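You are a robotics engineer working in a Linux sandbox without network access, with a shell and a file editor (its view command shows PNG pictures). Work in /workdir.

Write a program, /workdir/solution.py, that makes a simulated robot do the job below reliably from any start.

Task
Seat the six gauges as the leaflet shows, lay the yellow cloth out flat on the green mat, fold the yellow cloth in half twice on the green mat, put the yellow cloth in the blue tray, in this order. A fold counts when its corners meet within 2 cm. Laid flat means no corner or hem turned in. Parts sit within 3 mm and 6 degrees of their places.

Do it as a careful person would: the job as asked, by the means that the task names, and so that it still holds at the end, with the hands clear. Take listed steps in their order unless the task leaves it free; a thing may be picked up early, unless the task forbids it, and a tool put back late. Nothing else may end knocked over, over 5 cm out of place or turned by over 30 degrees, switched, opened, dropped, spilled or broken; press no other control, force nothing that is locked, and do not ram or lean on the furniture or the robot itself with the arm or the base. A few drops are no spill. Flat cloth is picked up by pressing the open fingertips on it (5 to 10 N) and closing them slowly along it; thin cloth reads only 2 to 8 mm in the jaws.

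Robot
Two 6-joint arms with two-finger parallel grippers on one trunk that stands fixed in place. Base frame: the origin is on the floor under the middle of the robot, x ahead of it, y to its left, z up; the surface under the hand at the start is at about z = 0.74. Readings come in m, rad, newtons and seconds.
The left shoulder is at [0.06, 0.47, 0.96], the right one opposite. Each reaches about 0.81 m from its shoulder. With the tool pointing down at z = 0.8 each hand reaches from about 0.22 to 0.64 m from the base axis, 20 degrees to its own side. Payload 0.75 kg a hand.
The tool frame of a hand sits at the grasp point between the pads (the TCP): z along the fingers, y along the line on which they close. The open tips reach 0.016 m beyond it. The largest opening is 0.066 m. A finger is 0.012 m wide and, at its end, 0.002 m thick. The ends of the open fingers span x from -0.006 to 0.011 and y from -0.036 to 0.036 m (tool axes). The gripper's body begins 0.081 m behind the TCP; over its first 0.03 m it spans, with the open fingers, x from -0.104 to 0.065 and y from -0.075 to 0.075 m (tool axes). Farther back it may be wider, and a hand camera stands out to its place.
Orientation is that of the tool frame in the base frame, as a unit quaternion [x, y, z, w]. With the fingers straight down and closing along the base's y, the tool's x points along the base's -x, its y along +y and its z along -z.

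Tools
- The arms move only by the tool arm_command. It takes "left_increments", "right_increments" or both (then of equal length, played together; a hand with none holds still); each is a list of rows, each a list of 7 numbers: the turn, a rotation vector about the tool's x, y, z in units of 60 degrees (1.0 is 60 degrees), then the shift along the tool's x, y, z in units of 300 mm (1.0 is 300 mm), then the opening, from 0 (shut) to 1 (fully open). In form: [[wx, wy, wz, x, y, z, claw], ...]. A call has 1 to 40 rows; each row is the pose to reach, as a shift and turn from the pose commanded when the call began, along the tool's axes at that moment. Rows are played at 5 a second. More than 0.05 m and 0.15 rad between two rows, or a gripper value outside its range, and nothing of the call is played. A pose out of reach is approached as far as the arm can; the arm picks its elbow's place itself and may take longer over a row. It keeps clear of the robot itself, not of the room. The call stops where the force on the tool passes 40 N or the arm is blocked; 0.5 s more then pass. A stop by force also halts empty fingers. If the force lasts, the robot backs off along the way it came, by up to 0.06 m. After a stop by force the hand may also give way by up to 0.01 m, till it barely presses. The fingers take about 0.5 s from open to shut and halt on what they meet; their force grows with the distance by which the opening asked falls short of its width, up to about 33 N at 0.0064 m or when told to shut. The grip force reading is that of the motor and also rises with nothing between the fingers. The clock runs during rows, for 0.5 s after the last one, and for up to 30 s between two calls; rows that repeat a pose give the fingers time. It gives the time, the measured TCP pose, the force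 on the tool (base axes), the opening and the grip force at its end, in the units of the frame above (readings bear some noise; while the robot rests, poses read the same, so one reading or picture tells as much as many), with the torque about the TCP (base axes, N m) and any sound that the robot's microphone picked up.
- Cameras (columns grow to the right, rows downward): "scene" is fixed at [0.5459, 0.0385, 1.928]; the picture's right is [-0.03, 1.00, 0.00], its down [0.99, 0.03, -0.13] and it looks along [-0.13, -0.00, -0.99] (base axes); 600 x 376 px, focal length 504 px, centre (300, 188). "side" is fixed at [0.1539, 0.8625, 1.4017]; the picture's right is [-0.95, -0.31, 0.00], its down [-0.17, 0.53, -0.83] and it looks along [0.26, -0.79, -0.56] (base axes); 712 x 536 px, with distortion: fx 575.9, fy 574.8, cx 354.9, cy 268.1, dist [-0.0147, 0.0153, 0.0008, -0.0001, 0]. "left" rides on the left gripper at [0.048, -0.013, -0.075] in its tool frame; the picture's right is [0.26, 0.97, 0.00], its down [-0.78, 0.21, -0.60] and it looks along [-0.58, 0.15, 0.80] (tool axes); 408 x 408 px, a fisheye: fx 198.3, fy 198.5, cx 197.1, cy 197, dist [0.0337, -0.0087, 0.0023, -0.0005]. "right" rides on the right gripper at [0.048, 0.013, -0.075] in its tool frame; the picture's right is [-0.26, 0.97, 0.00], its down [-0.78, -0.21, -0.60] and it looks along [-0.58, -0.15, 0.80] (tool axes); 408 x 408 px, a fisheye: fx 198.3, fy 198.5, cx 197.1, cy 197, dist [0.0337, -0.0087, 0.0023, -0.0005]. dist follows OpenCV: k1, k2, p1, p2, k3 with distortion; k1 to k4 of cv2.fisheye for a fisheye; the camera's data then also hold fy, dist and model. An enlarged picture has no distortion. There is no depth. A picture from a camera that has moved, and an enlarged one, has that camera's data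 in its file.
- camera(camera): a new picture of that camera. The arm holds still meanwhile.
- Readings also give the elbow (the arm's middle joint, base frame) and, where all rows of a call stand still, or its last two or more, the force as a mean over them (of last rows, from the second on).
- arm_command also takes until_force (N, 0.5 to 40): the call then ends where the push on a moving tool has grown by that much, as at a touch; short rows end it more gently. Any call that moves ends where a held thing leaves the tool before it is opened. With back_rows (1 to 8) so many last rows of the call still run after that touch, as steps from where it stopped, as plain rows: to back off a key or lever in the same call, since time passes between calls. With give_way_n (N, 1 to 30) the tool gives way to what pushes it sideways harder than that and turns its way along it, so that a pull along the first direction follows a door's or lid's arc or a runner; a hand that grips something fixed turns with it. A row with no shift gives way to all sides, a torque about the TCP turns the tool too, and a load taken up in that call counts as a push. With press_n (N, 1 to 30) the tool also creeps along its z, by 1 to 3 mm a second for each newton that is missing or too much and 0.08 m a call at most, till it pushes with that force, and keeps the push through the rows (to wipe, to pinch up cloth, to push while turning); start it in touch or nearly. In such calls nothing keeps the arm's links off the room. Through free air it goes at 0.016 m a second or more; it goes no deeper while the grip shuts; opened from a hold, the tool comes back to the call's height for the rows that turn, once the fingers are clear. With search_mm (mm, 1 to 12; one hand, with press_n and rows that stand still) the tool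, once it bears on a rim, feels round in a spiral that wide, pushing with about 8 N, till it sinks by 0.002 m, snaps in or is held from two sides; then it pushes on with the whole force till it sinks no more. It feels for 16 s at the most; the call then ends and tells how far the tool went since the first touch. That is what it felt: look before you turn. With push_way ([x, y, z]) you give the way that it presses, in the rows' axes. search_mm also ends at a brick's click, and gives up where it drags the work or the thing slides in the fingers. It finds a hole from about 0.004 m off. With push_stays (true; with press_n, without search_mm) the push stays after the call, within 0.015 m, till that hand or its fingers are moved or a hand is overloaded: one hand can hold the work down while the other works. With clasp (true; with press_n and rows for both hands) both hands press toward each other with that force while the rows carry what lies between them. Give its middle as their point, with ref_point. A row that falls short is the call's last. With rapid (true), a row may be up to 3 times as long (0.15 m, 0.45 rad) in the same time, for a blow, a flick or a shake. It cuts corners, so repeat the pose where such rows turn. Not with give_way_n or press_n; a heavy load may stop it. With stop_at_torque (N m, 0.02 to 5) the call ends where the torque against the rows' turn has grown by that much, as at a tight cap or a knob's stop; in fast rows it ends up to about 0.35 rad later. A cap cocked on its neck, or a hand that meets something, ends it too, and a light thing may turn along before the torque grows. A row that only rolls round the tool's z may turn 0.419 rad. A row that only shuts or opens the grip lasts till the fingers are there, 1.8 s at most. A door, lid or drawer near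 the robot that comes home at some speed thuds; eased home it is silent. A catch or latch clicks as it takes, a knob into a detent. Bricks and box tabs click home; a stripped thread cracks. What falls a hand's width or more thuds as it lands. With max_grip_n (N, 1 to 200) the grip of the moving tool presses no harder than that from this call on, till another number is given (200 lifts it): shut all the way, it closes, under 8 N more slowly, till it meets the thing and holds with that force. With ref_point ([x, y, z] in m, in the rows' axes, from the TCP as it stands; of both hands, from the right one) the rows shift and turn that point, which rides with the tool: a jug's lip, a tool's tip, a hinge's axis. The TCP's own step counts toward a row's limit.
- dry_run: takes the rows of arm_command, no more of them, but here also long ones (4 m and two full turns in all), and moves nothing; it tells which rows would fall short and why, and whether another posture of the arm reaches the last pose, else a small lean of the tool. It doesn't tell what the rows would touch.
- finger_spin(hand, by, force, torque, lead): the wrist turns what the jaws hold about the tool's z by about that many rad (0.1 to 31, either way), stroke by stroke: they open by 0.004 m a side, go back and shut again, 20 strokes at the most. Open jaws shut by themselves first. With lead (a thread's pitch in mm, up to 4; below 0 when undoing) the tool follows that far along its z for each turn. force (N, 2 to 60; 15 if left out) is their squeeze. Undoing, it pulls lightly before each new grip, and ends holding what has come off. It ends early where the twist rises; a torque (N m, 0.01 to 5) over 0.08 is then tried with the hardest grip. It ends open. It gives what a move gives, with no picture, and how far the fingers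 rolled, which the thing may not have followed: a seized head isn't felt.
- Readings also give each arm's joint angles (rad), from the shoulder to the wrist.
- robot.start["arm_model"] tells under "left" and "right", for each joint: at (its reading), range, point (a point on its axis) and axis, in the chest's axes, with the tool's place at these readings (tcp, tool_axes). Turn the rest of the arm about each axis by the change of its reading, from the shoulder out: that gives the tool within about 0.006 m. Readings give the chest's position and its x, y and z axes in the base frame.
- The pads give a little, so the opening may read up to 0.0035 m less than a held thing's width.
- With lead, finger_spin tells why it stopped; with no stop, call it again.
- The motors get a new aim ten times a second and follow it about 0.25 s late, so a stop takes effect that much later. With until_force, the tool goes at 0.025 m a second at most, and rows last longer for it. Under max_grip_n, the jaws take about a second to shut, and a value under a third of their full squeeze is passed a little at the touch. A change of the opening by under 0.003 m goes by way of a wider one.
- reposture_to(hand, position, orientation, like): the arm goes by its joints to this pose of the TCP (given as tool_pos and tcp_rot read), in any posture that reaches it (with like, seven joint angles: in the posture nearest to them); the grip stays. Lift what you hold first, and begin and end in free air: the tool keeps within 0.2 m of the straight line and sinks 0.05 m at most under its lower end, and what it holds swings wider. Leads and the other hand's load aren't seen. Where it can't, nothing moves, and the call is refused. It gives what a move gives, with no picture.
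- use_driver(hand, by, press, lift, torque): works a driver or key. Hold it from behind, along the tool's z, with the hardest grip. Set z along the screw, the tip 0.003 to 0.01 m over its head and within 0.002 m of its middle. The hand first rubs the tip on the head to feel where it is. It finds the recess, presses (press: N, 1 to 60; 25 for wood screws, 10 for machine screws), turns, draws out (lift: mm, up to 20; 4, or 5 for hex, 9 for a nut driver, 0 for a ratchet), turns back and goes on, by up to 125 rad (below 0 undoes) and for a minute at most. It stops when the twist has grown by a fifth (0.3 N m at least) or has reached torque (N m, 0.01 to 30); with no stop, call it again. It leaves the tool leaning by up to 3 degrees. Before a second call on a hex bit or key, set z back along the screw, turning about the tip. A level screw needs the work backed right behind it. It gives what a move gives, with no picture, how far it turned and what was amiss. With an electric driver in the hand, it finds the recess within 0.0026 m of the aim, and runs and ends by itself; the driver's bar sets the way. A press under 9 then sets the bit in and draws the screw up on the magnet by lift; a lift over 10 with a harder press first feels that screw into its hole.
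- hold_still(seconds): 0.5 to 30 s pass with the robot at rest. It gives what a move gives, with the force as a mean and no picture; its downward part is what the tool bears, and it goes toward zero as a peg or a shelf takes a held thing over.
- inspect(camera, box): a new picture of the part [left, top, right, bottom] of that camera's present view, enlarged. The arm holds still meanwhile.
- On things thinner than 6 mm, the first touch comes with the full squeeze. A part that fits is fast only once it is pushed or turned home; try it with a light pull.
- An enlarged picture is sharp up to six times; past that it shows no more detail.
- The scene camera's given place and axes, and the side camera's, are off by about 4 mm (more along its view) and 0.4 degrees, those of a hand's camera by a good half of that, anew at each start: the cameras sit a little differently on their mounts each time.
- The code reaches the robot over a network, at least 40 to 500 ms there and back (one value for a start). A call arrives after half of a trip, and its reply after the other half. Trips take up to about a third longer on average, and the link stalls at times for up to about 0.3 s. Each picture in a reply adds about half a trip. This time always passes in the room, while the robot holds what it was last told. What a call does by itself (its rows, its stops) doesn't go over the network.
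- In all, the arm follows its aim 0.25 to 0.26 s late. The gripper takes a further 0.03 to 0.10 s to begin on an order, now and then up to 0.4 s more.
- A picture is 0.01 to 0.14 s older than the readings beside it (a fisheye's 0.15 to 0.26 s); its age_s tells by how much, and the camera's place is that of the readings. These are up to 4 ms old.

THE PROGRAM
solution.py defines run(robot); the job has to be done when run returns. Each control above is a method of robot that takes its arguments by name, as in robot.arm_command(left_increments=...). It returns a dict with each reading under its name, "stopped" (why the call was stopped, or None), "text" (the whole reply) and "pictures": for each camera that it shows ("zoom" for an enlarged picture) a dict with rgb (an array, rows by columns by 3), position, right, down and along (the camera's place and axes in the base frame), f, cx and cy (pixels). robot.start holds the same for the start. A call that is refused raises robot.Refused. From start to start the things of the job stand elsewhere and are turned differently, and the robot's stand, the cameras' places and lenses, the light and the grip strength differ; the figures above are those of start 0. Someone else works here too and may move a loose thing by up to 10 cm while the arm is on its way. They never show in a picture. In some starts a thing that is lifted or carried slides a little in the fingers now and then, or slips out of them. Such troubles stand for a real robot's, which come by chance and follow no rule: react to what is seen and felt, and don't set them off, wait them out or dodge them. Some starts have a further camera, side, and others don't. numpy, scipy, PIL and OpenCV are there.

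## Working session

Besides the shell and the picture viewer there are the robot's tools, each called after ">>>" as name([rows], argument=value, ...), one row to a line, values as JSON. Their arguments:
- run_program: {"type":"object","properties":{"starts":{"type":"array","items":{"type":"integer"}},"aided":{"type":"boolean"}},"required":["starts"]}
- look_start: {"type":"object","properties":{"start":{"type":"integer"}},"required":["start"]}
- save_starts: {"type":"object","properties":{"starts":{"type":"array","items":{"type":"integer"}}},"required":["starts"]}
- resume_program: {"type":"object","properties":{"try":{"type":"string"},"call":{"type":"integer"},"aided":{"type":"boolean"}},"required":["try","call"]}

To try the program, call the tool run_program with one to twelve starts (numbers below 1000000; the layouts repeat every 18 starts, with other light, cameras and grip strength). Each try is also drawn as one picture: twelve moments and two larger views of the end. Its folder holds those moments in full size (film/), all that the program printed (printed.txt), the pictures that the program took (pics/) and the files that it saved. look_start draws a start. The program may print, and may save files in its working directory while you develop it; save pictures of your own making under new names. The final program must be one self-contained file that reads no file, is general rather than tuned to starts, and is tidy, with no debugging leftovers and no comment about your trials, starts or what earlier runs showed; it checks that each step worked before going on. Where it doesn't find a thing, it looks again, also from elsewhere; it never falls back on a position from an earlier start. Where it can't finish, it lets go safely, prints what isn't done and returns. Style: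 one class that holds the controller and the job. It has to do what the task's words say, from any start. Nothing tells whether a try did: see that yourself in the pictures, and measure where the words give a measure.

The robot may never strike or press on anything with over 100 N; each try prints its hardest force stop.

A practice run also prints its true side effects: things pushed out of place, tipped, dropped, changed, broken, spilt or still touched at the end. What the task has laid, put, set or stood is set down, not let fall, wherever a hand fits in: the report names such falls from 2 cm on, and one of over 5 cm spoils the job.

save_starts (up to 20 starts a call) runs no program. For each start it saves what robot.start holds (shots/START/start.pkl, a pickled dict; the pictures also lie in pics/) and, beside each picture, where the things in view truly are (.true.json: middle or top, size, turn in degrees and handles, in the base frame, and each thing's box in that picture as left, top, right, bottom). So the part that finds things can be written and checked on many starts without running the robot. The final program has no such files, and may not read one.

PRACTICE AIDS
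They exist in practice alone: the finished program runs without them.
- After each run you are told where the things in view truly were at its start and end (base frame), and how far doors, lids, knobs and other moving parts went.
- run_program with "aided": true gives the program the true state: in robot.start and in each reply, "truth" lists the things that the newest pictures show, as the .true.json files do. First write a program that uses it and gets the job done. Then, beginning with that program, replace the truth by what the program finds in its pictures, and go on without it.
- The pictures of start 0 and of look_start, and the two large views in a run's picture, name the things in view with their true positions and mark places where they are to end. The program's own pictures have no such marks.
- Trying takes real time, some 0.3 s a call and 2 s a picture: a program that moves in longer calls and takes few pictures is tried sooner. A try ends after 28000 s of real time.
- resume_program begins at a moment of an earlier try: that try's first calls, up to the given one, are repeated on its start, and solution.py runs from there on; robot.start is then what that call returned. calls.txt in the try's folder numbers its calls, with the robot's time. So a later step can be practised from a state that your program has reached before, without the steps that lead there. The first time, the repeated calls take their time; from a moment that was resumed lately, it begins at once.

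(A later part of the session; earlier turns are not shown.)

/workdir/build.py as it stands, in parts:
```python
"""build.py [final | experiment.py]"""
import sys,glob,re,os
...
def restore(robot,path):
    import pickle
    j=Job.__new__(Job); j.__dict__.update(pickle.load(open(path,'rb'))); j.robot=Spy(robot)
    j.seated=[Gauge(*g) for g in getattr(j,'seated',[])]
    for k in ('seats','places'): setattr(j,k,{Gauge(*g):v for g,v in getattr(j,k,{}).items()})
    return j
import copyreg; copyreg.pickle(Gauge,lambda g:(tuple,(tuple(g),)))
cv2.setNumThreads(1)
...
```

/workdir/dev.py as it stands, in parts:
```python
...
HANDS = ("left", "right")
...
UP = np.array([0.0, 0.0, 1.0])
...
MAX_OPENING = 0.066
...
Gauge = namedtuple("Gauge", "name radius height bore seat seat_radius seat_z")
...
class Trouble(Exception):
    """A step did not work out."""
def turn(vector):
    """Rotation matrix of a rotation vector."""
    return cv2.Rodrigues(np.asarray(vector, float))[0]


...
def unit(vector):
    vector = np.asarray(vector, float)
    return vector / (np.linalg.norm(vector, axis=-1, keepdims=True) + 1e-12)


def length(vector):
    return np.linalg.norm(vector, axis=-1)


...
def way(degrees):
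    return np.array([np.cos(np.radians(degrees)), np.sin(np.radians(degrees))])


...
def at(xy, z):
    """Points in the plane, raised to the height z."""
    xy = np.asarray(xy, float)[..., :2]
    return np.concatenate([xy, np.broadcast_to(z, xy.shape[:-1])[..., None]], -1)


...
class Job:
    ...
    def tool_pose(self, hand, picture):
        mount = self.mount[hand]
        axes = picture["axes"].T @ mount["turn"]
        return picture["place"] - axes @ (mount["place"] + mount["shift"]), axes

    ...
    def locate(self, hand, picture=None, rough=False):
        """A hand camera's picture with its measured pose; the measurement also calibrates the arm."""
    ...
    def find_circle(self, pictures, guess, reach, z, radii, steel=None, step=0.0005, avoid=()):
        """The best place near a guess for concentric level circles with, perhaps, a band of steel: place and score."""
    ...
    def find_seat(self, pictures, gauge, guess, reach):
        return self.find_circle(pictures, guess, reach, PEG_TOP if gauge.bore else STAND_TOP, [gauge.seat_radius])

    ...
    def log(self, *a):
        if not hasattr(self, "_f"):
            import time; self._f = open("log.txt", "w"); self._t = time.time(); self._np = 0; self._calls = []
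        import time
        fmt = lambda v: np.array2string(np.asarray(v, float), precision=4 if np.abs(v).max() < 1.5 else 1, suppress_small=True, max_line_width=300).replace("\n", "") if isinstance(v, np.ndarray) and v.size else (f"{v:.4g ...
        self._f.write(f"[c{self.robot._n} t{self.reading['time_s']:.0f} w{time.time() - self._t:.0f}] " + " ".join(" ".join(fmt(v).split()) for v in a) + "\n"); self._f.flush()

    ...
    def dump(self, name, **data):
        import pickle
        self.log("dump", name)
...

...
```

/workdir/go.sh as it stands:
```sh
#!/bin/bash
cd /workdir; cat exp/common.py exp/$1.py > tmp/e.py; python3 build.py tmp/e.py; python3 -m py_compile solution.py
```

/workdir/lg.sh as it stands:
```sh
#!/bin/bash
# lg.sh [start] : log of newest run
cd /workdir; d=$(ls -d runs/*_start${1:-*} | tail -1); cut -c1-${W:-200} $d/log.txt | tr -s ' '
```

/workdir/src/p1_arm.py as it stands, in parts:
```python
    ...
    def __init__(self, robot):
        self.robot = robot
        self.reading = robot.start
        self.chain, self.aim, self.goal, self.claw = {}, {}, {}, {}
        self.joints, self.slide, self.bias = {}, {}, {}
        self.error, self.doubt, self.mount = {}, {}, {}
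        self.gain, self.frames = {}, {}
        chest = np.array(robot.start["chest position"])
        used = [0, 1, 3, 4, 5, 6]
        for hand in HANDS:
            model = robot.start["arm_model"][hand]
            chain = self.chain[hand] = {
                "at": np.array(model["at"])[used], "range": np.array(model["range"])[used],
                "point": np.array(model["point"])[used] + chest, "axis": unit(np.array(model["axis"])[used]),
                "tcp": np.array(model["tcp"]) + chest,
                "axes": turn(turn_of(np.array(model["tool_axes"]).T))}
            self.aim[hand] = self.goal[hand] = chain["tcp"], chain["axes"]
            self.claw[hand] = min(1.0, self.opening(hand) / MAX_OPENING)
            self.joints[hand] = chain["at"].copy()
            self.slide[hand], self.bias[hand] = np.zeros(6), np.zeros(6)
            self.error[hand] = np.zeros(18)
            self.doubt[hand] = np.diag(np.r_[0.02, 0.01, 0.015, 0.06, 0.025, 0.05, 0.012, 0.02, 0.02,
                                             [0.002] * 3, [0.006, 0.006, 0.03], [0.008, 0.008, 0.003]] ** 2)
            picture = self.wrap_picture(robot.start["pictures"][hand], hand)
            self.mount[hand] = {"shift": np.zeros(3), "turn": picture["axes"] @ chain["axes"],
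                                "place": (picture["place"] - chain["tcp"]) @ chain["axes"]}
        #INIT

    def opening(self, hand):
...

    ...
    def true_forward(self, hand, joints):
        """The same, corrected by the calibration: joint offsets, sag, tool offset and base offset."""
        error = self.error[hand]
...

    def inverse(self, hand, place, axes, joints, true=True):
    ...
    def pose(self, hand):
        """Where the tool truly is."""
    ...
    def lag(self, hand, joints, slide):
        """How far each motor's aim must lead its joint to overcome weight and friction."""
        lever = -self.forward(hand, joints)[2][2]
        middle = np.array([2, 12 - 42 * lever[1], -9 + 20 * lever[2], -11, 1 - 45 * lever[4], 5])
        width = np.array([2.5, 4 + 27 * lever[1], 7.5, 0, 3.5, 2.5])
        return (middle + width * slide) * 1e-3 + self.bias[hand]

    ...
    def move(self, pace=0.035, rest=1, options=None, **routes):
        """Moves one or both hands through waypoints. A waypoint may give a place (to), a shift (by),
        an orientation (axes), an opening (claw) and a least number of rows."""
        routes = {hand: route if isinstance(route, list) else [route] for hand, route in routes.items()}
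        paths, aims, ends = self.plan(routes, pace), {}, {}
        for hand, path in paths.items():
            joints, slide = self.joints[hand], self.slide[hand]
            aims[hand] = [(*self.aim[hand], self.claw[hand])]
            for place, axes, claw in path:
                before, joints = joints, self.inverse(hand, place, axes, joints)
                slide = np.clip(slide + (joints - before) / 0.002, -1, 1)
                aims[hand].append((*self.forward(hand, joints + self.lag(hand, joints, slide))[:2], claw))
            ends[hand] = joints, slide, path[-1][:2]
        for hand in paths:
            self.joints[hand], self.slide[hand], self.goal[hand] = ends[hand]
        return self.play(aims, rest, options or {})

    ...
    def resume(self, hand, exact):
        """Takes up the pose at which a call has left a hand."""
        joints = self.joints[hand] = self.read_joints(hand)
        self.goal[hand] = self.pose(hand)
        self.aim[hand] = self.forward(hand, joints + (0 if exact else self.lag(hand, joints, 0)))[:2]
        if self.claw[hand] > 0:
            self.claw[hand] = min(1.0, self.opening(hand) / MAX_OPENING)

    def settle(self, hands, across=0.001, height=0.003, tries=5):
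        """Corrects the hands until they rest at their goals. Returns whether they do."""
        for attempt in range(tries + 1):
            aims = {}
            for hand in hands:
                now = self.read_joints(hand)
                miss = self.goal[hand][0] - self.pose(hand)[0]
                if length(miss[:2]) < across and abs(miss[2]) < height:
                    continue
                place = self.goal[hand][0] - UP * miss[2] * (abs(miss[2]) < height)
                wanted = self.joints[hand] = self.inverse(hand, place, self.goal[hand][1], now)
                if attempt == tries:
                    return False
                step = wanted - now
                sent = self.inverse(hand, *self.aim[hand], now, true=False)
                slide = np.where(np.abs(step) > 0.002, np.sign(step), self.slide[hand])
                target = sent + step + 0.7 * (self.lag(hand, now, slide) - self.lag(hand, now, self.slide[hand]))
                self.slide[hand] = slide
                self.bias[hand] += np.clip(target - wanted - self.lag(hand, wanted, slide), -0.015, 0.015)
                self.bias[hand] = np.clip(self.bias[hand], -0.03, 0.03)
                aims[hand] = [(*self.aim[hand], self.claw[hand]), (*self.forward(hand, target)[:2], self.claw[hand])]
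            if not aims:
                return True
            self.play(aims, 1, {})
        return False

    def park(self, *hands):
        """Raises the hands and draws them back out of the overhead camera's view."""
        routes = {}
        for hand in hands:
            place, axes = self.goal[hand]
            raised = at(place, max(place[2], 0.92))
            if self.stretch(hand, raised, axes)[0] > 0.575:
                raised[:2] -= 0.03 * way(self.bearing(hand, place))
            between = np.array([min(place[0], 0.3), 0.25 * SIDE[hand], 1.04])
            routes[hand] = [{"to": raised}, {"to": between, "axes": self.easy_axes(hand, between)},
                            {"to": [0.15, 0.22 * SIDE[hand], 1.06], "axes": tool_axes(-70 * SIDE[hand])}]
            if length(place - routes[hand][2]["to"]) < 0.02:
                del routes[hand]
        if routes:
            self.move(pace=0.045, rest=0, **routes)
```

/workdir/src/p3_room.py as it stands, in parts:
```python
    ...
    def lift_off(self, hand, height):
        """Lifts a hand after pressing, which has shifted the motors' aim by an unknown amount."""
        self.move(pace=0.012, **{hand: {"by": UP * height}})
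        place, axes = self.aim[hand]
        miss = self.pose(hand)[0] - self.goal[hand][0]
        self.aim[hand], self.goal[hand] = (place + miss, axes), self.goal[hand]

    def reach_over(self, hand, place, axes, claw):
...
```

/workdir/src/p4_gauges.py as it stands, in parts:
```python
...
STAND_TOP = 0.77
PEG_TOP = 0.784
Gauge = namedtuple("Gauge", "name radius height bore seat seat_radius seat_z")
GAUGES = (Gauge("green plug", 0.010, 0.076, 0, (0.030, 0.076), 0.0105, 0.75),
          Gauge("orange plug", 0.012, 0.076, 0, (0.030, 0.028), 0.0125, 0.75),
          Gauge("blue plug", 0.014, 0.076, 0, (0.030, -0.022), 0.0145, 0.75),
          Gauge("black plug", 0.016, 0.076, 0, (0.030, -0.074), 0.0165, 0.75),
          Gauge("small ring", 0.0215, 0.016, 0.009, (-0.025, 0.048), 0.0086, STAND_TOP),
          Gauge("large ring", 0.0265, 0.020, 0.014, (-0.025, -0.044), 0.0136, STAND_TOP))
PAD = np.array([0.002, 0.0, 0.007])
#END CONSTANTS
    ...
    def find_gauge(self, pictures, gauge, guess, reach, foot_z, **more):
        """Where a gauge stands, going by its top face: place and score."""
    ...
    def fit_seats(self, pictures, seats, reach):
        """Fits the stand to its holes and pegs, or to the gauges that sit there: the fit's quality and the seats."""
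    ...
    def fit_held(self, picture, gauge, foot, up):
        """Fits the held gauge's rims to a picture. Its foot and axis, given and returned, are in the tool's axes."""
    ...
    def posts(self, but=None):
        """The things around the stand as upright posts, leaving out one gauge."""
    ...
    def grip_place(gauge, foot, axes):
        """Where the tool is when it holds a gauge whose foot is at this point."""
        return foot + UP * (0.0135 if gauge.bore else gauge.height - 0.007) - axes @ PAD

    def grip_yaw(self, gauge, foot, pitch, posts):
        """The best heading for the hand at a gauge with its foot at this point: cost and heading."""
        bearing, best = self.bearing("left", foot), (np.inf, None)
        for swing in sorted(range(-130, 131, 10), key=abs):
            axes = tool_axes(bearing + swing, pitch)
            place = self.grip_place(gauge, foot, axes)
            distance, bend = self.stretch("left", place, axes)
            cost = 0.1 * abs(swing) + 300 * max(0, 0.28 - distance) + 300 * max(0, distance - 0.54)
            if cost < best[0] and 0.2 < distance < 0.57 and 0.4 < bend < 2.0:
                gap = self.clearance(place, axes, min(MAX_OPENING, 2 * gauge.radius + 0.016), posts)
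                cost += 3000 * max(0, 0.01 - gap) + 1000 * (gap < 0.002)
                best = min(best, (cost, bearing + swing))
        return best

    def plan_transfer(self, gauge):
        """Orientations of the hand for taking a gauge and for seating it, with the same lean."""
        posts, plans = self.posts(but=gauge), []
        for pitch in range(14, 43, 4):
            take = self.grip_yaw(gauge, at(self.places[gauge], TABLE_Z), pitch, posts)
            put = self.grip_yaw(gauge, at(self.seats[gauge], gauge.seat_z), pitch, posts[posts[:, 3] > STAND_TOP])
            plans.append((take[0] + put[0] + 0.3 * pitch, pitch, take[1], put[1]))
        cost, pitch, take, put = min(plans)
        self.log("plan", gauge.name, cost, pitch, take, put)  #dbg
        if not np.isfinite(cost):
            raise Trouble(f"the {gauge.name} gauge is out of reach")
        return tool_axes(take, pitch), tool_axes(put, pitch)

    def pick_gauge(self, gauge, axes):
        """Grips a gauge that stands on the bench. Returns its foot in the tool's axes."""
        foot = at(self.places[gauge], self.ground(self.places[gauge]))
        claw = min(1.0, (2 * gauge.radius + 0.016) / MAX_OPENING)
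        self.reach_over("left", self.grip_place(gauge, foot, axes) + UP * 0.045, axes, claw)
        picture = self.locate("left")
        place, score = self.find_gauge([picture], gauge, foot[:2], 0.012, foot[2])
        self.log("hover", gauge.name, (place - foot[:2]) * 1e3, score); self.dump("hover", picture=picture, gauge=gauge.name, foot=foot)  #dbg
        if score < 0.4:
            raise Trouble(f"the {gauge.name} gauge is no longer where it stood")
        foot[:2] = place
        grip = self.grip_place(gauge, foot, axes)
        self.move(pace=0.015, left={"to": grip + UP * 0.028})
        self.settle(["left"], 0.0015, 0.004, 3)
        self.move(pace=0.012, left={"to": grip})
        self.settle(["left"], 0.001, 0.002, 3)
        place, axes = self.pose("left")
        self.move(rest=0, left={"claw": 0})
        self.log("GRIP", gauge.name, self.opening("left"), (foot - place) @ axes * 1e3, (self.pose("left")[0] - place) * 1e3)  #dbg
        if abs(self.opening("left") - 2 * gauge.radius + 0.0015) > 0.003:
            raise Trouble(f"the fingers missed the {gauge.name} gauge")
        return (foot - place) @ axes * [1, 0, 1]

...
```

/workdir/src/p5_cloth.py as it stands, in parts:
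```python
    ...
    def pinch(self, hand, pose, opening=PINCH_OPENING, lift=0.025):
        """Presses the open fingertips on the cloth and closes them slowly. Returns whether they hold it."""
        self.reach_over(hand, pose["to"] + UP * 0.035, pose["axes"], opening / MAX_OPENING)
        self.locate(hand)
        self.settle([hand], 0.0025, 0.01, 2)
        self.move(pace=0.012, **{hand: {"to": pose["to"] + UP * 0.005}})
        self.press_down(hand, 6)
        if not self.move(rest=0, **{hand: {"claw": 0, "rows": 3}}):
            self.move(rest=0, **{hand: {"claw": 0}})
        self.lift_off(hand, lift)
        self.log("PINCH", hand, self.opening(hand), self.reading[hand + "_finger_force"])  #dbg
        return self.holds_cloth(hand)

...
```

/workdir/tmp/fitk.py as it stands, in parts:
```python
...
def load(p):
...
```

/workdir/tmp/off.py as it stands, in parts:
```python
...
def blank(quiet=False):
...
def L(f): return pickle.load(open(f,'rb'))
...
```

View /workdir/tmp/sheet.png

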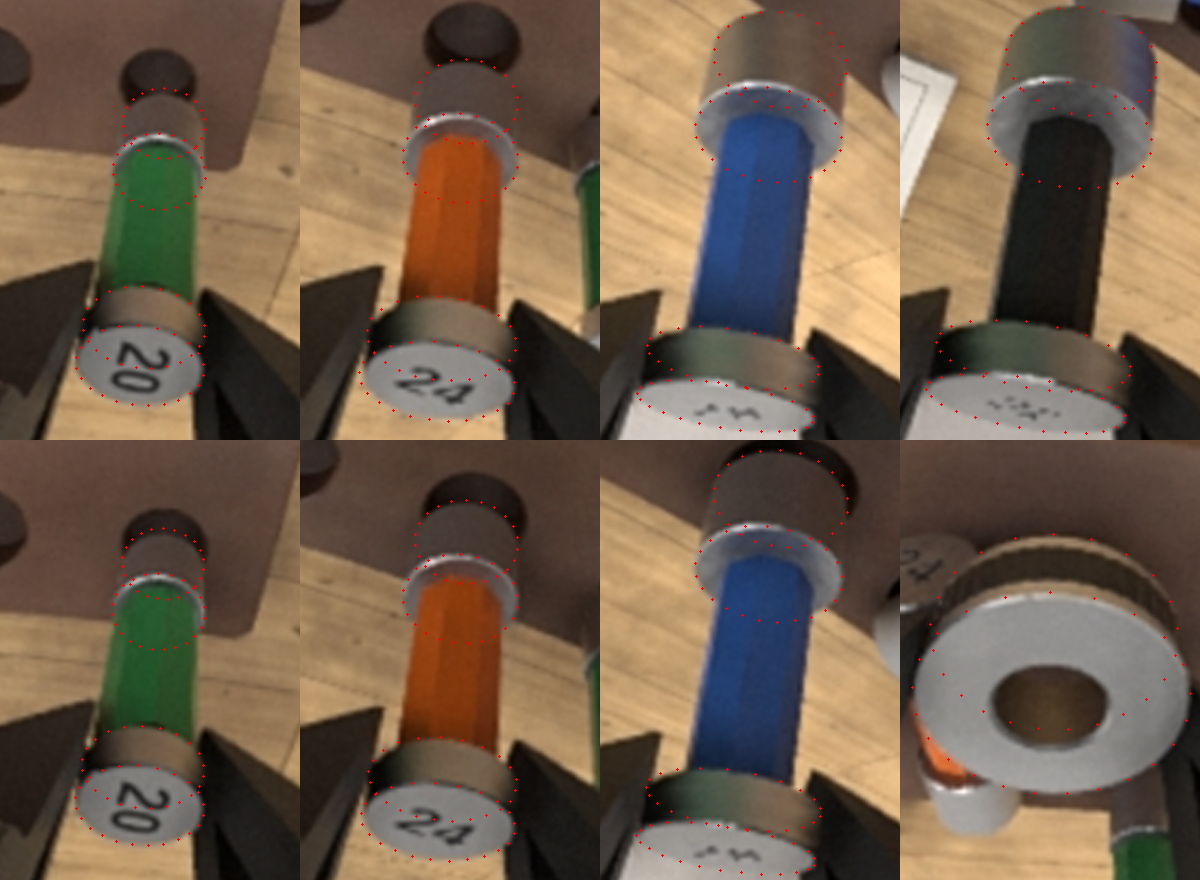

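```bash
cd /workdir && python3 - <<'E'
p='src/p1_arm.py'; s=open(p).read()
a=s.index('    def settle'); b=s.index('    def park')
s=s[:a]+'''    def trim(self, hand, miss=None):
        """Makes later moves allow for how far the hand rests from its goal. Returns that miss."""
        miss = self.pose(hand)[0] - self.goal[hand][0] if miss is None else miss
        self.offset[hand] = self.offset[hand] + miss
        return miss

'''+s[b:]
s=s.replace("self.joints, self.slide, self.bias = {}, {}, {}","self.joints, self.slide, self.offset = {}, {}, {}")
s=s.replace("self.slide[hand], self.bias[hand] = np.zeros(6), np.zeros(6)","self.slide[hand], self.offset[hand] = np.zeros(6), np.zeros(3)")
s=s.replace("* 1e-3 + self.bias[hand]","* 1e-3")
s=s.replace("self.inverse(hand, place, axes, joints)\n                slide","self.inverse(hand, place - self.offset[hand], axes, joints)\n                slide")
s=s.replace("        self.goal[hand] = self.pose(hand)\n","        self.goal[hand], self.offset[hand] = self.pose(hand), np.zeros(3)\n")
open(p,'w').write(s)
p='src/p3_room.py'; s=open(p).read()
s=s.replace('''        miss = self.pose(hand)[0] - self.goal[hand][0]
        self.aim[hand], self.goal[hand] = (place + miss, axes), self.goal[hand]
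''','''        self.aim[hand] = place + UP * (self.pose(hand)[0] - self.goal[hand][0]), axes
''')
open(p,'w').write(s)
p='src/p5_cloth.py'; s=open(p).read()
s=s.replace("self.settle([hand], 0.0025, 0.01, 2)","self.trim(hand)"); open(p,'w').write(s)
p='src/p4_gauges.py'; s=open(p).read()
a=s.index('        self.move(pace=0.015, left={"to": grip + UP * 0.028})')
s=s[:a]+'''        for _ in range(3):
            self.trim("left")
            self.move(pace=0.012, left=[{"to": grip + UP * 0.035}, {"to": grip}])
            miss = self.pose("left")[0] - grip
            if length(miss[:2]) < 0.0025 and abs(miss[2]) < 0.003:
                break
        place, axes = self.pose("left")
        self.move(rest=0, left={"claw": 0, "rows": 2})
        self.log("GRIP", gauge.name, self.opening("left"), (foot - place) @ axes * 1e3, (self.pose("left")[0] - place) * 1e3)  #dbg
        if abs(self.opening("left") - 2 * gauge.radius + 0.001) > 0.0025:
            raise Trouble(f"the fingers missed the {gauge.name} gauge")
        return (foot - place) @ axes * [1, 0, 1], UP @ axes

    def sight(self, gauge, foot, up):
        """Looks at the held gauge and its seat: its foot and axis in the tool's axes, and where the foot is."""
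        picture = self.locate("left")
        self.dump("sight", picture=picture, gauge=gauge.name, foot=foot, up=up, seats=self.seats)  #dbg
        foot, up, score = self.fit_held(picture, gauge, foot, up)
        quality, seats = self.fit_seats([picture], self.seats, 0.003)
        if quality > 0.15:
            self.seats = seats
        place, axes = self.tool_pose("left", picture)
        self.log("SIGHT", (place + axes @ foot - at(self.seats[gauge], PEG_TOP if gauge.bore else STAND_TOP)) * 1e3, np.degrees((axes @ up)[:2]))  #dbg
        return foot, up, place + axes @ foot

    def seat_gauge(self, gauge):
        take, put = self.plan_transfer(gauge)
        foot, up = self.pick_gauge(gauge, take)
        rim = PEG_TOP if gauge.bore else STAND_TOP
        self.move(pace=0.03, left=[{"to": at(self.places[gauge], 0.84) - take @ foot},
                                   {"to": at(self.seats[gauge], 0.84) - put @ foot, "axes": put},
                                   {"to": at(self.seats[gauge], rim + 0.025) - put @ foot}])
        foot, up, where = self.sight(gauge, foot, up)
        self.trim("left")
        put = turn(np.cross(put @ up, UP)) @ put
        bearing = self.bearing("left", where)
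        aside = at(0.004 * way(bearing) + 0.006 * way(bearing + 90), 0.02)
        for attempt in range(6):
            over = at(self.seats[gauge], rim) - put @ foot
            self.move(pace=0.006, left=[{"to": over + aside, "axes": put}, {"to": over + UP * 0.017}, {"to": over + UP * 0.004}])
            foot, up, where = self.sight(gauge, foot, up)
            miss = where - at(self.seats[gauge], rim + 0.004)
            if length(miss[:2]) < 0.0015 and abs(miss[2]) < 0.004:
                self.move(pace=0.003, left={"by": -UP * (0.010 + miss[2])})
                foot, up, where = self.sight(gauge, foot, up)
                if where[2] < rim - 0.003:
                    break
            self.trim("left", miss + (at(self.seats[gauge], rim) - put @ foot - over))
        else:
            raise Trouble("no")
        self.move(pace=0.004, left={"by": UP * (gauge.seat_z - 0.001 - where[2])})
        place, axes = self.pose("left")
        self.log("SEATED", gauge.name, attempt, (place + axes @ foot - at(self.seats[gauge], gauge.seat_z)) * 1e3)  #dbg
        self.move(rest=0, left={"claw": min(1.0, (2 * gauge.radius + 0.014) / MAX_OPENING), "rows": 2})
        self.move(pace=0.015, left={"by": UP * 0.05})
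        picture = self.locate("left")
        place, score = self.find_gauge([picture], gauge, self.seats[gauge], 0.004, gauge.seat_z)
        self.log("check", gauge.name, (place - self.seats[gauge]) * 1e3, score); self.dump("after", picture=picture, gauge=gauge.name, seats=self.seats)  #dbg
        self.seated.append(gauge)
        self.places[gauge] = self.seats[gauge]

'''
open(p,'w').write(s)
s=open('build.py').read()
s=s.replace("    return j\nimport copyreg","    j.__dict__.setdefault('offset',{h:np.zeros(3) for h in HANDS})\n    return j\nimport copyreg"); open('build.py','w').write(s)
E
cat > exp/e12.py <<'E'
def run(robot):
    j=restore(robot,'/workdir/runs/021_start10/state_g0.pkl'); j.log('go')
    for g in GAUGES:
        try: j.seat_gauge(g)
        except Trouble as e:
            j.log('TROUBLE',e); break
E
./go.sh e12; sed -n '19,23p' runs/021_start10/calls.txt | cut -c1-100
```

```text
19 21.0 s camera
20 25.8 s arm_command
21 28.2 s arm_command
22 28.4 s camera
23 30.1 s arm_command
```

>>> resume_program(try="021_start10", call=20)

```text
start 10: the program ran to its end; ended at 177 s after 88 calls; force stops 0; side effects: plug gauge is still touched; plug gauge does not stay where it was left; picture: runs/022_start10/film.png
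truly, at the start (base frame, m): green plug gauge middle [0.439, 0.33, 0.778], turned -18.0 degrees; orange plug gauge middle [0.383, 0.235, 0.778], turned 7.0 degrees; blue plug gauge middle [0.54, 0.399, 0.778], turned 71.0 degrees; black plug gauge middle [0.468, 0.26, 0.778], turned 7.0 degrees; small ring gauge middle [0.485, 0.468, 0.748], turned 75.0 degrees; large ring gauge middle [0.53, 0.251, 0.75], turned 88.0 degrees; yellow cloth middle [0.457, -0.421, 0.761], its own corners [[0.392, -0.425, 0.773], [0.47, -0.495, 0.742], [0.448, -0.486, 0.743], [0.451, -0.3, 0.741]], 21% lying open; green mat top [0.561, -0.03, 0.743], turned 90.0 degrees; cloth tray top [0.686, -0.365, 0.744], turned -90.0 degrees; gauge stand middle [0.636, 0.305, 0.762], turned -90.0 degrees; blue tray middle [0.686, -0.365, 0.755], turned -90.0 degrees
truly, at the end (base frame, m): green plug gauge middle [0.667, 0.381, 0.792], turned -5.0 degrees; orange plug gauge middle [0.667, 0.333, 0.792], turned 83.0 degrees; blue plug gauge middle [0.667, 0.283, 0.792], turned 132.0 degrees; black plug gauge middle [0.669, 0.23, 0.807], turned 73.0 degrees; small ring gauge middle [0.485, 0.468, 0.748], turned 75.0 degrees; large ring gauge middle [0.53, 0.251, 0.75], turned 88.0 degrees; yellow cloth middle [0.457, -0.421, 0.761], its own corners [[0.392, -0.425, 0.773], [0.47, -0.495, 0.742], [0.448, -0.486, 0.743], [0.451, -0.3, 0.741]], 21% lying open; green mat top [0.561, -0.03, 0.743], turned 90.0 degrees; cloth tray top [0.686, -0.365, 0.744], turned -90.0 degrees; gauge stand middle [0.637, 0.305, 0.762], turned -90.0 degrees; leaflet middle [0.864, 0.035, 0.873], turned -90.0 degrees; knurled spindle nut middle [0.606, 0.54, 0.749], turned -90.0 degrees; spindle housing middle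 [0.658, 0.619, 0.773], turned -97.0 degrees; encoder disc middle [0.563, 0.626, 0.746], turned -86.0 degrees
```

```bash
cd /workdir && W=130 ./lg.sh | grep -E "mv|SIGHT|SEATED|check|GRIP|plan|TROU" | sed 's/ w[0-9]*\]/]/; s/ l:\[[^]]*\]//' | cut -c1-90
```

```text
[c0 t26] plan green plug 8.428 18 -20.58 -8.399
[c1 t28] mv 8 e[1.4,-0.6,1.2] F[1,-1,6] w36.0 g0.1
[c3 t31] mv 5 e[0.3,-0.1,-0.1] F[4,0,6] w36.0 g0.0
[c4 t33] mv 2 e[0.5,-1.2,-0.5] F[3,-2,9] w18.8 g26.1
[c4 t33] GRIP green plug 0.0188 [23.8 0.1 72.4] [ 0.1769 -1.114 -0.4678]
[c5 t36] mv 15 e[-1.5,0.6,-4.7] F[4,-1,4] w18.8 g26.1
[c6 t36] SIGHT [-1.4 1. 19.9] [0.7084 0.2694]
[c7 t40] mv 8 e[-1.3,-2.2,0.8] F[5,0,4] w18.8 g26.5
[c8 t40] SIGHT [-1.3 -2.9 3.5] [0.2963 0.6093]
[c9 t43] mv 9 e[0.1,-0.2,-0.8] F[-2,1,3] w18.8 g25.9
[c10 t43] SIGHT [-1.4 -0. 2.2] [1.3428 0.5797]
[c11 t46] mv 4 e[0.8,-0.9,-0.1] F[1,2,4] w18.8 g26.4
[c12 t46] SIGHT [-1. -0.5 -5.2] [1.9 0.4]
[c13 t49] mv 5 e[2.1,-1.2,4.5] F[4,0,8] w18.8 g26.2
[c13 t49] SEATED green plug 1 [ 1. -1.3 4.1]
[c14 t50] mv 2 e[1.9,-1.3,1.9] F[-8,1,4] w33.8 g0.0
[c15 t52] mv 5 e[2.0,-2.0,2.5] F[-2,0,-8] w33.8 g0.0
[c16 t52] check green plug [ 2.9 -0.6] 0.5852
[c16 t52] plan orange plug 16.51 26 -66.52 7.28
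[c17 t56] mv 13 e[2.1,1.1,7.0] F[1,-1,5] w39.8 g0.1
[c19 t58] mv 5 e[0.3,-1.0,-1.2] F[2,-1,5] w39.8 g0.1
[c20 t60] mv 2 e[0.3,-1.2,-1.5] F[-1,0,5] w21.8 g27.8
[c20 t60] GRIP orange plug 0.0218 [33. 0.2 67.3] [ 0.0216 -0.1605 -0.3081]
[c21 t64] mv 18 e[-1.5,-1.1,-6.9] F[5,-1,5] w21.2 g25.5
[c22 t64] SIGHT [-0.4 -0.1 20.7] [-2. 0.]
[c23 t67] mv 8 e[1.2,0.5,-1.7] F[-2,1,4] w21.2 g25.3
[c24 t67] SIGHT [-0.4093 0.495 0.5449] [1.9 0.8]
[c25 t70] mv 4 e[2.4,-0.0,4.2] F[5,-1,8] w21.2 g25.5
[c26 t70] SIGHT [-0.1296 -0.267 -0.1009] [2.9 0.8]
[c27 t74] mv 11 e[0.2,-0.8,1.0] F[3,-1,4] w21.2 g25.5
[c28 t74] SIGHT [-0. -0.7 4.2] [3.2 1. ]
[c29 t77] mv 5 e[0.7,-0.7,6.5] F[5,-2,8] w21.2 g25.0
[c30 t77] SIGHT [-0.4074 -1.0281 -0.4882] [3.8 1.2]
[c31 t81] mv 11 e[-1.4,-0.5,1.7] F[5,0,4] w21.2 g25.0
[c32 t81] SIGHT [-2.4 -0.6 5.2] [4.5 1.4]
[c33 t84] mv 9 e[-0.2,-1.1,0.8] F[0,0,3] w21.2 g25.5
[c34 t84] SIGHT [ 0.3 -0.5 3.8] [3.9 1.1]
[c35 t87] mv 5 e[0.1,-0.8,2.3] F[5,0,4] w21.2 g25.4
[c36 t87] SIGHT [-1. -0.7 -4.1] [5.3 1.3]
[c37 t90] mv 6 e[2.2,-0.8,11.9] F[3,0,14] w21.2 g25.3
[c37 t90] SEATED orange plug 3 [ 2. -1.2 9.4]
[c38 t91] mv 2 e[0.1,-0.8,1.4] F[-5,4,3] w38.2 g0.1
[c39 t93] mv 5 e[0.4,-1.6,2.9] F[-1,-1,-8] w38.2 g0.0
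[c40 t93] check orange plug [ 3.4 -2.1] 0.008286
[c40 t93] plan blue plug 22.86 38 -38.47 22.82
[c41 t96] mv 10 e[1.7,-0.4,2.0] F[3,0,5] w44.2 g0.0
[c43 t99] mv 5 e[-0.6,-0.7,2.1] F[4,0,5] w44.2 g0.1
[c44 t101] mv 2 e[-0.3,-0.1,1.6] F[3,-1,4] w27.0 g28.1
[c44 t101] GRIP blue plug 0.027 [45.9 1.9 62.9] [ 0.2783 0.643 -0.422 ]
[c45 t105] mv 16 e[-1.7,2.9,-2.1] F[-12,5,2] w27.0 g28.6
[c46 t105] SIGHT [-4. 3.3 25.2] [ 1.3458 -0.594 ]
[c47 t108] mv 8 e[-0.4,-0.8,1.8] F[4,-1,5] w27.0 g27.7
[c48 t108] SIGHT [ 0.3 -1. 4.4] [-0.0155 0.9386]
[c49 t111] mv 5 e[1.4,-0.9,7.7] F[1,0,8] w27.0 g27.9
[c50 t111] SIGHT [-0.2409 -1.2143 0.1571] [1.0458 1.2727]
[c51 t115] mv 11 e[-1.5,-0.0,1.5] F[4,-1,3] w27.0 g28.8
[c52 t115] SIGHT [0.2 0.2 4. ] [0.7016 1.3091]
[c53 t118] mv 5 e[-0.8,-0.1,5.9] F[-2,3,8] w27.0 g27.8
[c54 t118] SIGHT [-0.4917 -0.5612 -0.9594] [1.6 1.5]
[c55 t122] mv 11 e[-1.6,-1.1,-0.5] F[4,-4,4] w27.0 g28.1
[c56 t122] SIGHT [-1.9 -1.4 2.6] [1.9 1.6]
[c57 t125] mv 9 e[-0.6,0.9,2.4] F[2,0,3] w27.0 g27.9
[c58 t125] SIGHT [-1.7 0.8 4.3] [2.2 1.5]
[c59 t129] mv 9 e[1.5,-0.6,1.4] F[0,0,4] w27.0 g28.0
[c60 t129] SIGHT [ 1.7 -0.6 3.5] [1.4928 1.1416]
[c61 t132] mv 9 e[1.5,0.8,1.7] F[4,-2,3] w27.0 g28.3
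[c62 t132] SIGHT [1. 0.4 4.8] [1.4676 1.2792]
[c63 t135] mv 5 e[1.4,1.1,2.5] F[5,-2,3] w27.0 g28.0
[c64 t135] SIGHT [-1.3 -0.8 -4.8] [3.3 2.4]
[c65 t138] mv 6 e[1.7,0.6,9.0] F[-2,0,8] w27.0 g27.8
[c65 t138] SEATED blue plug 5 [-1. -1. 6.3]
[c66 t139] mv 2 e[1.8,0.0,5.1] F[4,-3,6] w42.0 g0.1
[c67 t141] mv 5 e[1.6,0.6,6.2] F[-2,2,-8] w42.0 g0.1
[c68 t141] check blue plug [3.3 3. ] 0.3635
[c68 t141] plan black plug 30.54 42 -57.46 8.367
[c69 t145] mv 14 e[0.3,0.2,5.0] F[1,-1,4] w48.0 g0.1
[c71 t148] mv 5 e[1.6,-0.0,1.6] F[4,-1,4] w48.0 g0.1
[c72 t149] mv 2 e[1.3,-0.3,1.2] F[2,0,3] w31.0 g28.6
[c72 t149] GRIP black plug 0.031 [50.1 -1. 58.7] [-0.2895 -0.2905 -0.4035]
[c73 t153] mv 16 e[0.8,1.3,-4.2] F[4,-2,4] w31.0 g29.2
[c74 t153] SIGHT [ 1.5 -0.3 22. ] [-0.0864 1.2761]
[c75 t156] mv 8 e[-1.5,-0.4,-0.1] F[4,-2,3] w31.0 g28.8
[c76 t156] SIGHT [-2.8 -1.1 3.5] [ 0.7249 -0.0937]
[c77 t160] mv 9 e[1.3,1.0,0.4] F[4,-2,4] w31.0 g29.1
[c78 t160] SIGHT [1.4 0.9 3.6] [ 0.6269 -0.2298]
[c79 t163] mv 9 e[-0.5,0.6,-1.0] F[-8,4,3] w31.0 g29.2
[c80 t163] SIGHT [-1.9 0.3 2.4] [ 1.1347 -0.2219]
[c81 t167] mv 9 e[2.3,-1.3,3.4] F[4,-2,3] w31.0 g29.7
[c82 t167] SIGHT [ 2.8 -1.4 6.3] [0.707 0.034]
[c83 t170] mv 9 e[-0.4,1.4,-0.3] F[2,-1,3] w31.0 g29.1
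[c84 t170] SIGHT [-2. 0.6 2.8] [1.2898 0.1708]
[c85 t174] mv 9 e[0.4,0.6,2.6] F[3,0,3] w31.0 g28.9
[c86 t174] SIGHT [0.8 0.8 5.4] [ 0.7393 -0.0218]
[c87 t176] mv 5 e[2.0,-0.7,8.2] F[4,-2,7] w31.0 g28.6
[c88 t176] SIGHT [-0.4921 -1.0605 -0.0407] [2.7 0.7]
[c88 t176] TROUBLE no
```

```bash
cd /workdir && cat > tmp/g9.py <<'E'
from off import *
f=open(sorted(glob.glob('runs/*/calls.pkl'))[-1],'rb'); R=[]
while True:
    try: R.append(pickle.load(f))
    except EOFError: break
for r in R[-17:]: print(np.round((r['aim']-r['q'])*1e3,1),np.round(r['q'],3),np.round(r['F']))
j=blank(True); j.mount=L('runs/021_start10/state_g0.pkl')['mount']
for f in sorted(glob.glob('runs/022*/d_*_sight.pkl')):
    D=L(f); p=D['picture']; g=[g for g in GAUGES if g.name==D['gauge']][0]; S={Gauge(*k):v for k,v in D['seats'].items()}
    foot,up,s=j.fit_held(p,g,D['foot'],D['up']); place,axes=j.tool_pose('left',p); w=place+axes@foot
    if w[2]>0.7705 and w[2]<0.785: continue
    q,seats=j.fit_seats([p],S,0.003); own,so=j.find_seat([p],g,S[g],0.003)
    ft,sf=j.find_circle([p],w[:2],0.004,w[2]+0.022,[g.radius])
    print(f[-14:-10],g.name[:5],'z%.1f'%((w[2]-0.77)*1e3),'foot-seat',((w[:2]-seats[g])*1e3).round(1),'own-seat',((own-seats[g])*1e3).round(1),round(so,2),'seat',(seats[g]*1e3).round(1))
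E
python3 tmp/g9.py; grep locate runs/022*/log.txt | tail -8 | cut -c1-100
```

```text
[  0.7  -1.1  14.3 -20.9 -11.    4.4] [ 0.455  0.865  1.053 -0.679  0.856  1.173] [ 0. -0.  4.]
[  3.1  -2.4  17.2 -26.1 -10.8  14.1] [ 0.453  0.859  1.062 -0.677  0.852  1.168] [ 4. -2.  3.]
[  2.7   2.7   7.1 -16.4  -1.9  11.2] [ 0.453  0.869  1.078 -0.7    0.826  1.19 ] [ 5. -2.  3.]
[  0.8  11.8  10.7 -17.4 -12.1  17.1] [ 0.455  0.887  1.081 -0.719  0.81   1.213] [-2.  0.  8.]
[  0.7   4.9  10.6 -15.5  -5.2   7.1] [ 0.455  0.894  1.082 -0.721  0.803  1.223] [ 4. -3.  6.]
[  0.4 -32.6 -11.7  -7.    5.9  -6.4] [ 0.456  0.815  1.055 -0.67   0.884  1.143] [-2.  2. -8.]
[ -5.3   9.1   2.4 -23.8  -5.5  20.3] [ 0.284  0.301  2.083  1.223  0.507 -1.843] [ 1. -1.  4.]
[-1.5  9.1 10.   1.2 -6.9 -9.6] [ 0.284  0.432  2.09   1.471  0.482 -2.119] [ 4. -1.  4.]
[-2.2  8.2  9.3 -2.7 -7.  -4.6] [ 0.285  0.433  2.091  1.475  0.482 -2.124] [ 2. -0.  3.]
[  1.6  -2.1   9.2 -10.5  -6.4  -0.9] [ 0.513  0.825  1.102 -0.709  0.716  1.037] [ 4. -2.  4.]
[  0.6   1.8   3.4 -12.5  -4.2  -3.2] [ 0.522  0.858  1.104 -0.745  0.71   1.072] [ 4. -2.  3.]
[  2.3  -1.4   9.2 -16.7  -5.6   4.2] [ 0.516  0.868  1.085 -0.733  0.713  1.052] [ 4. -2.  4.]
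[  2.6  -2.4   7.9 -22.9  -8.3  10.1] [ 0.518  0.865  1.092 -0.73   0.715  1.051] [-8.  4.  3.]
[  0.9  -4.4  19.1 -22.3 -13.1  12.2] [ 0.518  0.871  1.068 -0.723  0.726  1.038] [ 4. -2.  3.]
[  3.   -0.3   7.1 -20.8  -3.3   8.9] [ 0.516  0.859  1.105 -0.737  0.703  1.058] [ 2. -1.  3.]
[  1.7   1.3   9.1 -19.   -9.8   7.2] [ 0.517  0.863  1.088 -0.731  0.716  1.049] [3. 0. 3.]
[  0.7   7.8  11.5 -15.1  -7.   10.8] [ 0.517  0.874  1.092 -0.754  0.694  1.07 ] [ 4. -2.  7.]
0006 green z19.9 foot-seat [-1.4  1. ] own-seat [-0.  -0.2] 0.45 seat [662.5 381.7]
0012 green z-5.2 foot-seat [-1.  -0.5] own-seat [-0.4  0.3] 0.27 seat [662.  382.1]
0022 orang z20.7 foot-seat [-0.4 -0.1] own-seat [ 0.4 -0.1] 0.46 seat [662.1 333.6]
0026 orang z-0.1 foot-seat [-0.1 -0.3] own-seat [ 0.2 -0. ] 0.24 seat [662.  333.7]
0030 orang z-0.5 foot-seat [-0.4 -1. ] own-seat [ 2.1 -0.1] 0.26 seat [662.  333.7]
0036 orang z-4.1 foot-seat [-1.  -0.7] own-seat [-0.4  0.4] 0.23 seat [661.9 333.7]
0046 blue  z25.2 foot-seat [-4.   3.3] own-seat [0.4 0.3] 0.49 seat [663.2 283.3]
0050 blue  z0.2 foot-seat [-0.2 -1.2] own-seat [2.2 0.1] 0.32 seat [663.3 282.4]
0054 blue  z-1.0 foot-seat [-0.5 -0.6] own-seat [-0.1  0.7] 0.29 seat [663.2 282.4]
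0064 blue  z-4.8 foot-seat [-1.3 -0.8] own-seat [-0.1  0.9] 0.26 seat [663.2 282.6]
0074 black z22.0 foot-seat [1.1 0. ] own-seat [0.2 0.2] 0.43 seat [663.7 230.4]
0088 black z-0.0 foot-seat [-1.  -1.2] own-seat [ 1.6 -0.2] 0.34 seat [663.9 230.8]
[c74 t153 w123] locate left 0.74 [ 0.2796 -0.4817 0.2336] [ 0.018 -0.0526 0.1389]
[c76 t156 w126] locate left 0.75 [ 0.1426 -0.9853 0.5981] [0.1058 0.1363 0.1706]
[c78 t160 w129] locate left 0.77 [-0.0071 -0.5849 0.2168] [0.1093 0.1363 0.1337]
[c80 t163 w133] locate left 0.73 [ 0.3324 -0.6815 0.3412] [0.0949 0.094 0.1263]
[c82 t167 w137] locate left 0.76 [ 0.2069 -0.2535 0.4281] [0.0963 0.0641 0.1019]
[c84 t170 w140] locate left 0.73 [ 0.2291 -0.4485 0.0449] [0.1039 0.1188 0.1345]
[c86 t174 w143] locate left 0.77 [ 0.2466 -0.4227 0.3125] [0.0467 0.0871 0.0522]
[c88 t176 w146] locate left 0.77 [-0.1762 -0.4693 0.1233] [0.0648 0.0395 0.1026]
```

```bash
cd /workdir && python3 - <<'E'
p='src/p1_arm.py'; s=open(p).read()
a=s.index('    def trim'); b=s.index('    def park')
s=s[:a]+'''    def trim(self, hand, point=np.zeros(3), share=1.0):
        """Makes later moves allow for how far a point of the tool rests from where it was sent."""
        (place, axes), (sent, sent_axes, _) = self.pose(hand), self.true_forward(hand, self.joints[hand])
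        self.offset[hand] = self.offset[hand] + share * (place - sent + (axes - sent_axes) @ point - self.offset[hand])

'''+s[b:]
open(p,'w').write(s)
p='src/p4_gauges.py'; s=open(p).read()
s=s.replace(", 0.75),",", 0.754),")
s=s.replace("PAD = np.array([0.002, 0.0, 0.007])","PAD = np.array([0.002, 0.0, 0.008])")
s=s.replace("(0.0135 if gauge.bore else gauge.height - 0.007)","(0.0125 if gauge.bore else gauge.height - 0.004)")
s=s.replace("def grip_yaw(self, gauge, foot, pitch, posts):","def grip_yaw(self, gauge, foot, pitch, posts, play):")
s=s.replace("min(MAX_OPENING, 2 * gauge.radius + 0.016), posts)\n                cost += 3000 * max(0, 0.01 - gap)","min(MAX_OPENING, 2 * gauge.radius + play), posts)\n                cost += 3000 * max(0, 0.008 - gap)")
s=s.replace("TABLE_Z), pitch, posts)","TABLE_Z), pitch, posts, 0.016)").replace("posts[posts[:, 3] > STAND_TOP])","posts[posts[:, 3] > STAND_TOP], 0.006)")
a=s.index('        self.trim("left")\n        put = turn'); b=s.index('        place, axes = self.pose("left")\n        self.log("SEATED"')
s=s[:a]+'''        self.trim("left", foot)
        ahead = unit(at(put[:, 2], 0))
        across = np.cross(UP, ahead)

        def foot_to(point, lean):
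            axes = turn(across * np.radians(lean if gauge.bore else -lean)) @ turn(np.cross(put @ up, UP)) @ put
            return {"to": point - axes @ foot, "axes": axes}

        for attempt in range(6):
            land = at(self.seats[gauge], rim) + 0.003 * ahead
            self.move(pace=0.007, left=[foot_to(land + 0.005 * ahead + 0.006 * across + 0.02 * UP, 6),
                                        foot_to(land + 0.018 * UP, 6), foot_to(land + 0.006 * UP, 6)])
            foot, up, where = self.sight(gauge, foot, up)
            miss = where - at(self.seats[gauge], rim + 0.006) - 0.003 * ahead
            self.log("MISS", miss @ np.array([ahead, across, UP]).T * 1e3)  #dbg
            if abs(miss @ across) < 0.0013 and abs(miss @ ahead) < 0.0025:
                miss -= (miss @ across) * across
                self.move(pace=0.003, left=[{"by": -UP * (0.009 + miss[2])}, {"by": -ahead * (0.0055 + miss @ ahead) - 0.003 * UP}])
                foot, up, where = self.sight(gauge, foot, up)
                if where[2] < rim - 0.003:
                    break
            else:
                self.trim("left", foot, 0.8)
        else:
            raise Trouble("no")
        self.move(pace=0.004, left=[foot_to(at(self.seats[gauge], rim - 0.007), 0), foot_to(at(self.seats[gauge], gauge.seat_z - 0.002), 0)])
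'''+s[b:]
s=s.replace('min(1.0, (2 * gauge.radius + 0.014) / MAX_OPENING), "rows": 2','min(1.0, (2 * gauge.radius + 0.008) / MAX_OPENING), "rows": 2')
open(p,'w').write(s)
E
./go.sh e12
```

```text
(no output)
```

>>> resume_program(try="021_start10", call=20)

```text
start 10: the program crashed; ended at 26 s after 0 calls; force stops 0; side effects: none; picture: runs/023_start10/film.png
truly, at the start (base frame, m): green plug gauge middle [0.439, 0.33, 0.778], turned -18.0 degrees; orange plug gauge middle [0.383, 0.235, 0.778], turned 7.0 degrees; blue plug gauge middle [0.54, 0.399, 0.778], turned 71.0 degrees; black plug gauge middle [0.468, 0.26, 0.778], turned 7.0 degrees; small ring gauge middle [0.485, 0.468, 0.748], turned 75.0 degrees; large ring gauge middle [0.53, 0.251, 0.75], turned 88.0 degrees; yellow cloth middle [0.457, -0.421, 0.761], its own corners [[0.392, -0.425, 0.773], [0.47, -0.495, 0.742], [0.448, -0.486, 0.743], [0.451, -0.3, 0.741]], 21% lying open; green mat top [0.561, -0.03, 0.743], turned 90.0 degrees; cloth tray top [0.686, -0.365, 0.744], turned -90.0 degrees; gauge stand middle [0.636, 0.305, 0.762], turned -90.0 degrees; blue tray middle [0.686, -0.365, 0.755], turned -90.0 degrees
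truly, at the end (base frame, m): green plug gauge middle [0.439, 0.33, 0.778], turned -18.0 degrees; orange plug gauge middle [0.383, 0.235, 0.778], turned 7.0 degrees; blue plug gauge middle [0.54, 0.399, 0.778], turned 71.0 degrees; black plug gauge middle [0.468, 0.26, 0.778], turned 7.0 degrees; small ring gauge middle [0.485, 0.468, 0.748], turned 75.0 degrees; large ring gauge middle [0.53, 0.251, 0.75], turned 88.0 degrees; yellow cloth middle [0.457, -0.421, 0.761], its own corners [[0.392, -0.425, 0.773], [0.47, -0.495, 0.742], [0.448, -0.486, 0.743], [0.451, -0.3, 0.741]], 21% lying open; green mat top [0.561, -0.03, 0.743], turned 90.0 degrees; cloth tray top [0.686, -0.365, 0.744], turned -90.0 degrees; gauge stand middle [0.636, 0.305, 0.762], turned -90.0 degrees; leaflet middle [0.864, 0.035, 0.873], turned -90.0 degrees
Traceback (most recent call last):
  File "solution.py", line 1252, in run
    try: j.seat_gauge(g)
         ~~~~~~~~~~~~^^^
  File "solution.py", line 952, in seat_gauge
    take, put = self.plan_transfer(gauge)
                ~~~~~~~~~~~~~~~~~~^^^^^^^
  File "solution.py", line 905, in plan_transfer
    take = self.grip_yaw(gauge, at(self.places[gauge], TABLE_Z), pitch, posts, 0.016)
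                                   ~~~~~~~~~~~^^^^^^^
KeyError: Gauge(name='green plug', radius=0.01, height=0.076, bore=0, seat=(0.03, 0.076), seat_radius=0.0105, seat_z=0.754)
```

```bash
cd /workdir && W=130 ./lg.sh | grep -E "MISS|SIGHT|SEATED|check|GRIP|plan|TROU|stop" | sed 's/ w[0-9]*\]/]/; s/ l:\[[^]]*\]//' | awk '/MISS/{l=""} {if(l!="")print l; l=$0} END{print l}' | cut -c1-90
```

```text
(no output)
```

```bash
cd /workdir && python3 - <<'E'
s=open('build.py').read()
s=s.replace("Gauge(*g)","BYNAME[g[0]]").replace("import copyreg;","BYNAME={g.name:g for g in GAUGES}\nimport copyreg;"); open('build.py','w').write(s)
E
./go.sh e12; cat > gl.sh <<'E'
#!/bin/bash
W=150 ./lg.sh $1 | grep -E "MISS|SIGHT|SEATED|check|GRIP|plan|TROU|stop" | sed 's/ w[0-9]*\]/]/; s/ l:\[[^]]*\]//' | awk '/MISS/{l=""} {if(l!="")print l; l=$0} END{print l}' | cut -c1-${2:-90}
E
chmod +x gl.sh
```

```text
(no output)
```

>>> resume_program(try="021_start10", call=20)

```text
start 10: the program ran to its end; ended at 201 s after 102 calls; force stops 0; side effects: none; picture: runs/024_start10/film.png
truly, at the start (base frame, m): green plug gauge middle [0.439, 0.33, 0.778], turned -18.0 degrees; orange plug gauge middle [0.383, 0.235, 0.778], turned 7.0 degrees; blue plug gauge middle [0.54, 0.399, 0.778], turned 71.0 degrees; black plug gauge middle [0.468, 0.26, 0.778], turned 7.0 degrees; small ring gauge middle [0.485, 0.468, 0.748], turned 75.0 degrees; large ring gauge middle [0.53, 0.251, 0.75], turned 88.0 degrees; yellow cloth middle [0.457, -0.421, 0.761], its own corners [[0.392, -0.425, 0.773], [0.47, -0.495, 0.742], [0.448, -0.486, 0.743], [0.451, -0.3, 0.741]], 21% lying open; green mat top [0.561, -0.03, 0.743], turned 90.0 degrees; cloth tray top [0.686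, -0.365, 0.744], turned -90.0 degrees; gauge stand middle [0.636, 0.305, 0.762], turned -90.0 degrees; blue tray middle [0.686, -0.365, 0.755], turned -90.0 degrees
truly, at the end (base frame, m): green plug gauge middle [0.665, 0.381, 0.792], turned -5.0 degrees; orange plug gauge middle [0.666, 0.333, 0.792], turned 61.0 degrees; blue plug gauge middle [0.666, 0.283, 0.792], turned 92.0 degrees; black plug gauge middle [0.666, 0.231, 0.792], turned 63.0 degrees; small ring gauge middle [0.611, 0.353, 0.778], turned 64.0 degrees; large ring gauge middle [0.611, 0.261, 0.78], turned 92.0 degrees; yellow cloth middle [0.457, -0.421, 0.761], its own corners [[0.392, -0.425, 0.773], [0.47, -0.495, 0.742], [0.448, -0.486, 0.743], [0.451, -0.3, 0.741]], 21% lying open; green mat top [0.561, -0.03, 0.743], turned 90.0 degrees; cloth tray top [0.686, -0.365, 0.744], turned -90.0 degrees; gauge stand middle [0.635, 0.305, 0.762], turned -90.0 degrees; knurled spindle nut middle [0.606, 0.54, 0.749], turned -90.0 degrees; leaflet middle [0.864, 0.035, 0.873], turned -90.0 degrees; spindle housing middle [0.658, 0.619, 0.773], turned -97.0 degrees; encoder disc middle [0.563, 0.626, 0.746], turned -86.0 degrees; ball bearing middle [0.466, 0.622, 0.746], turned -91.0 degrees
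```

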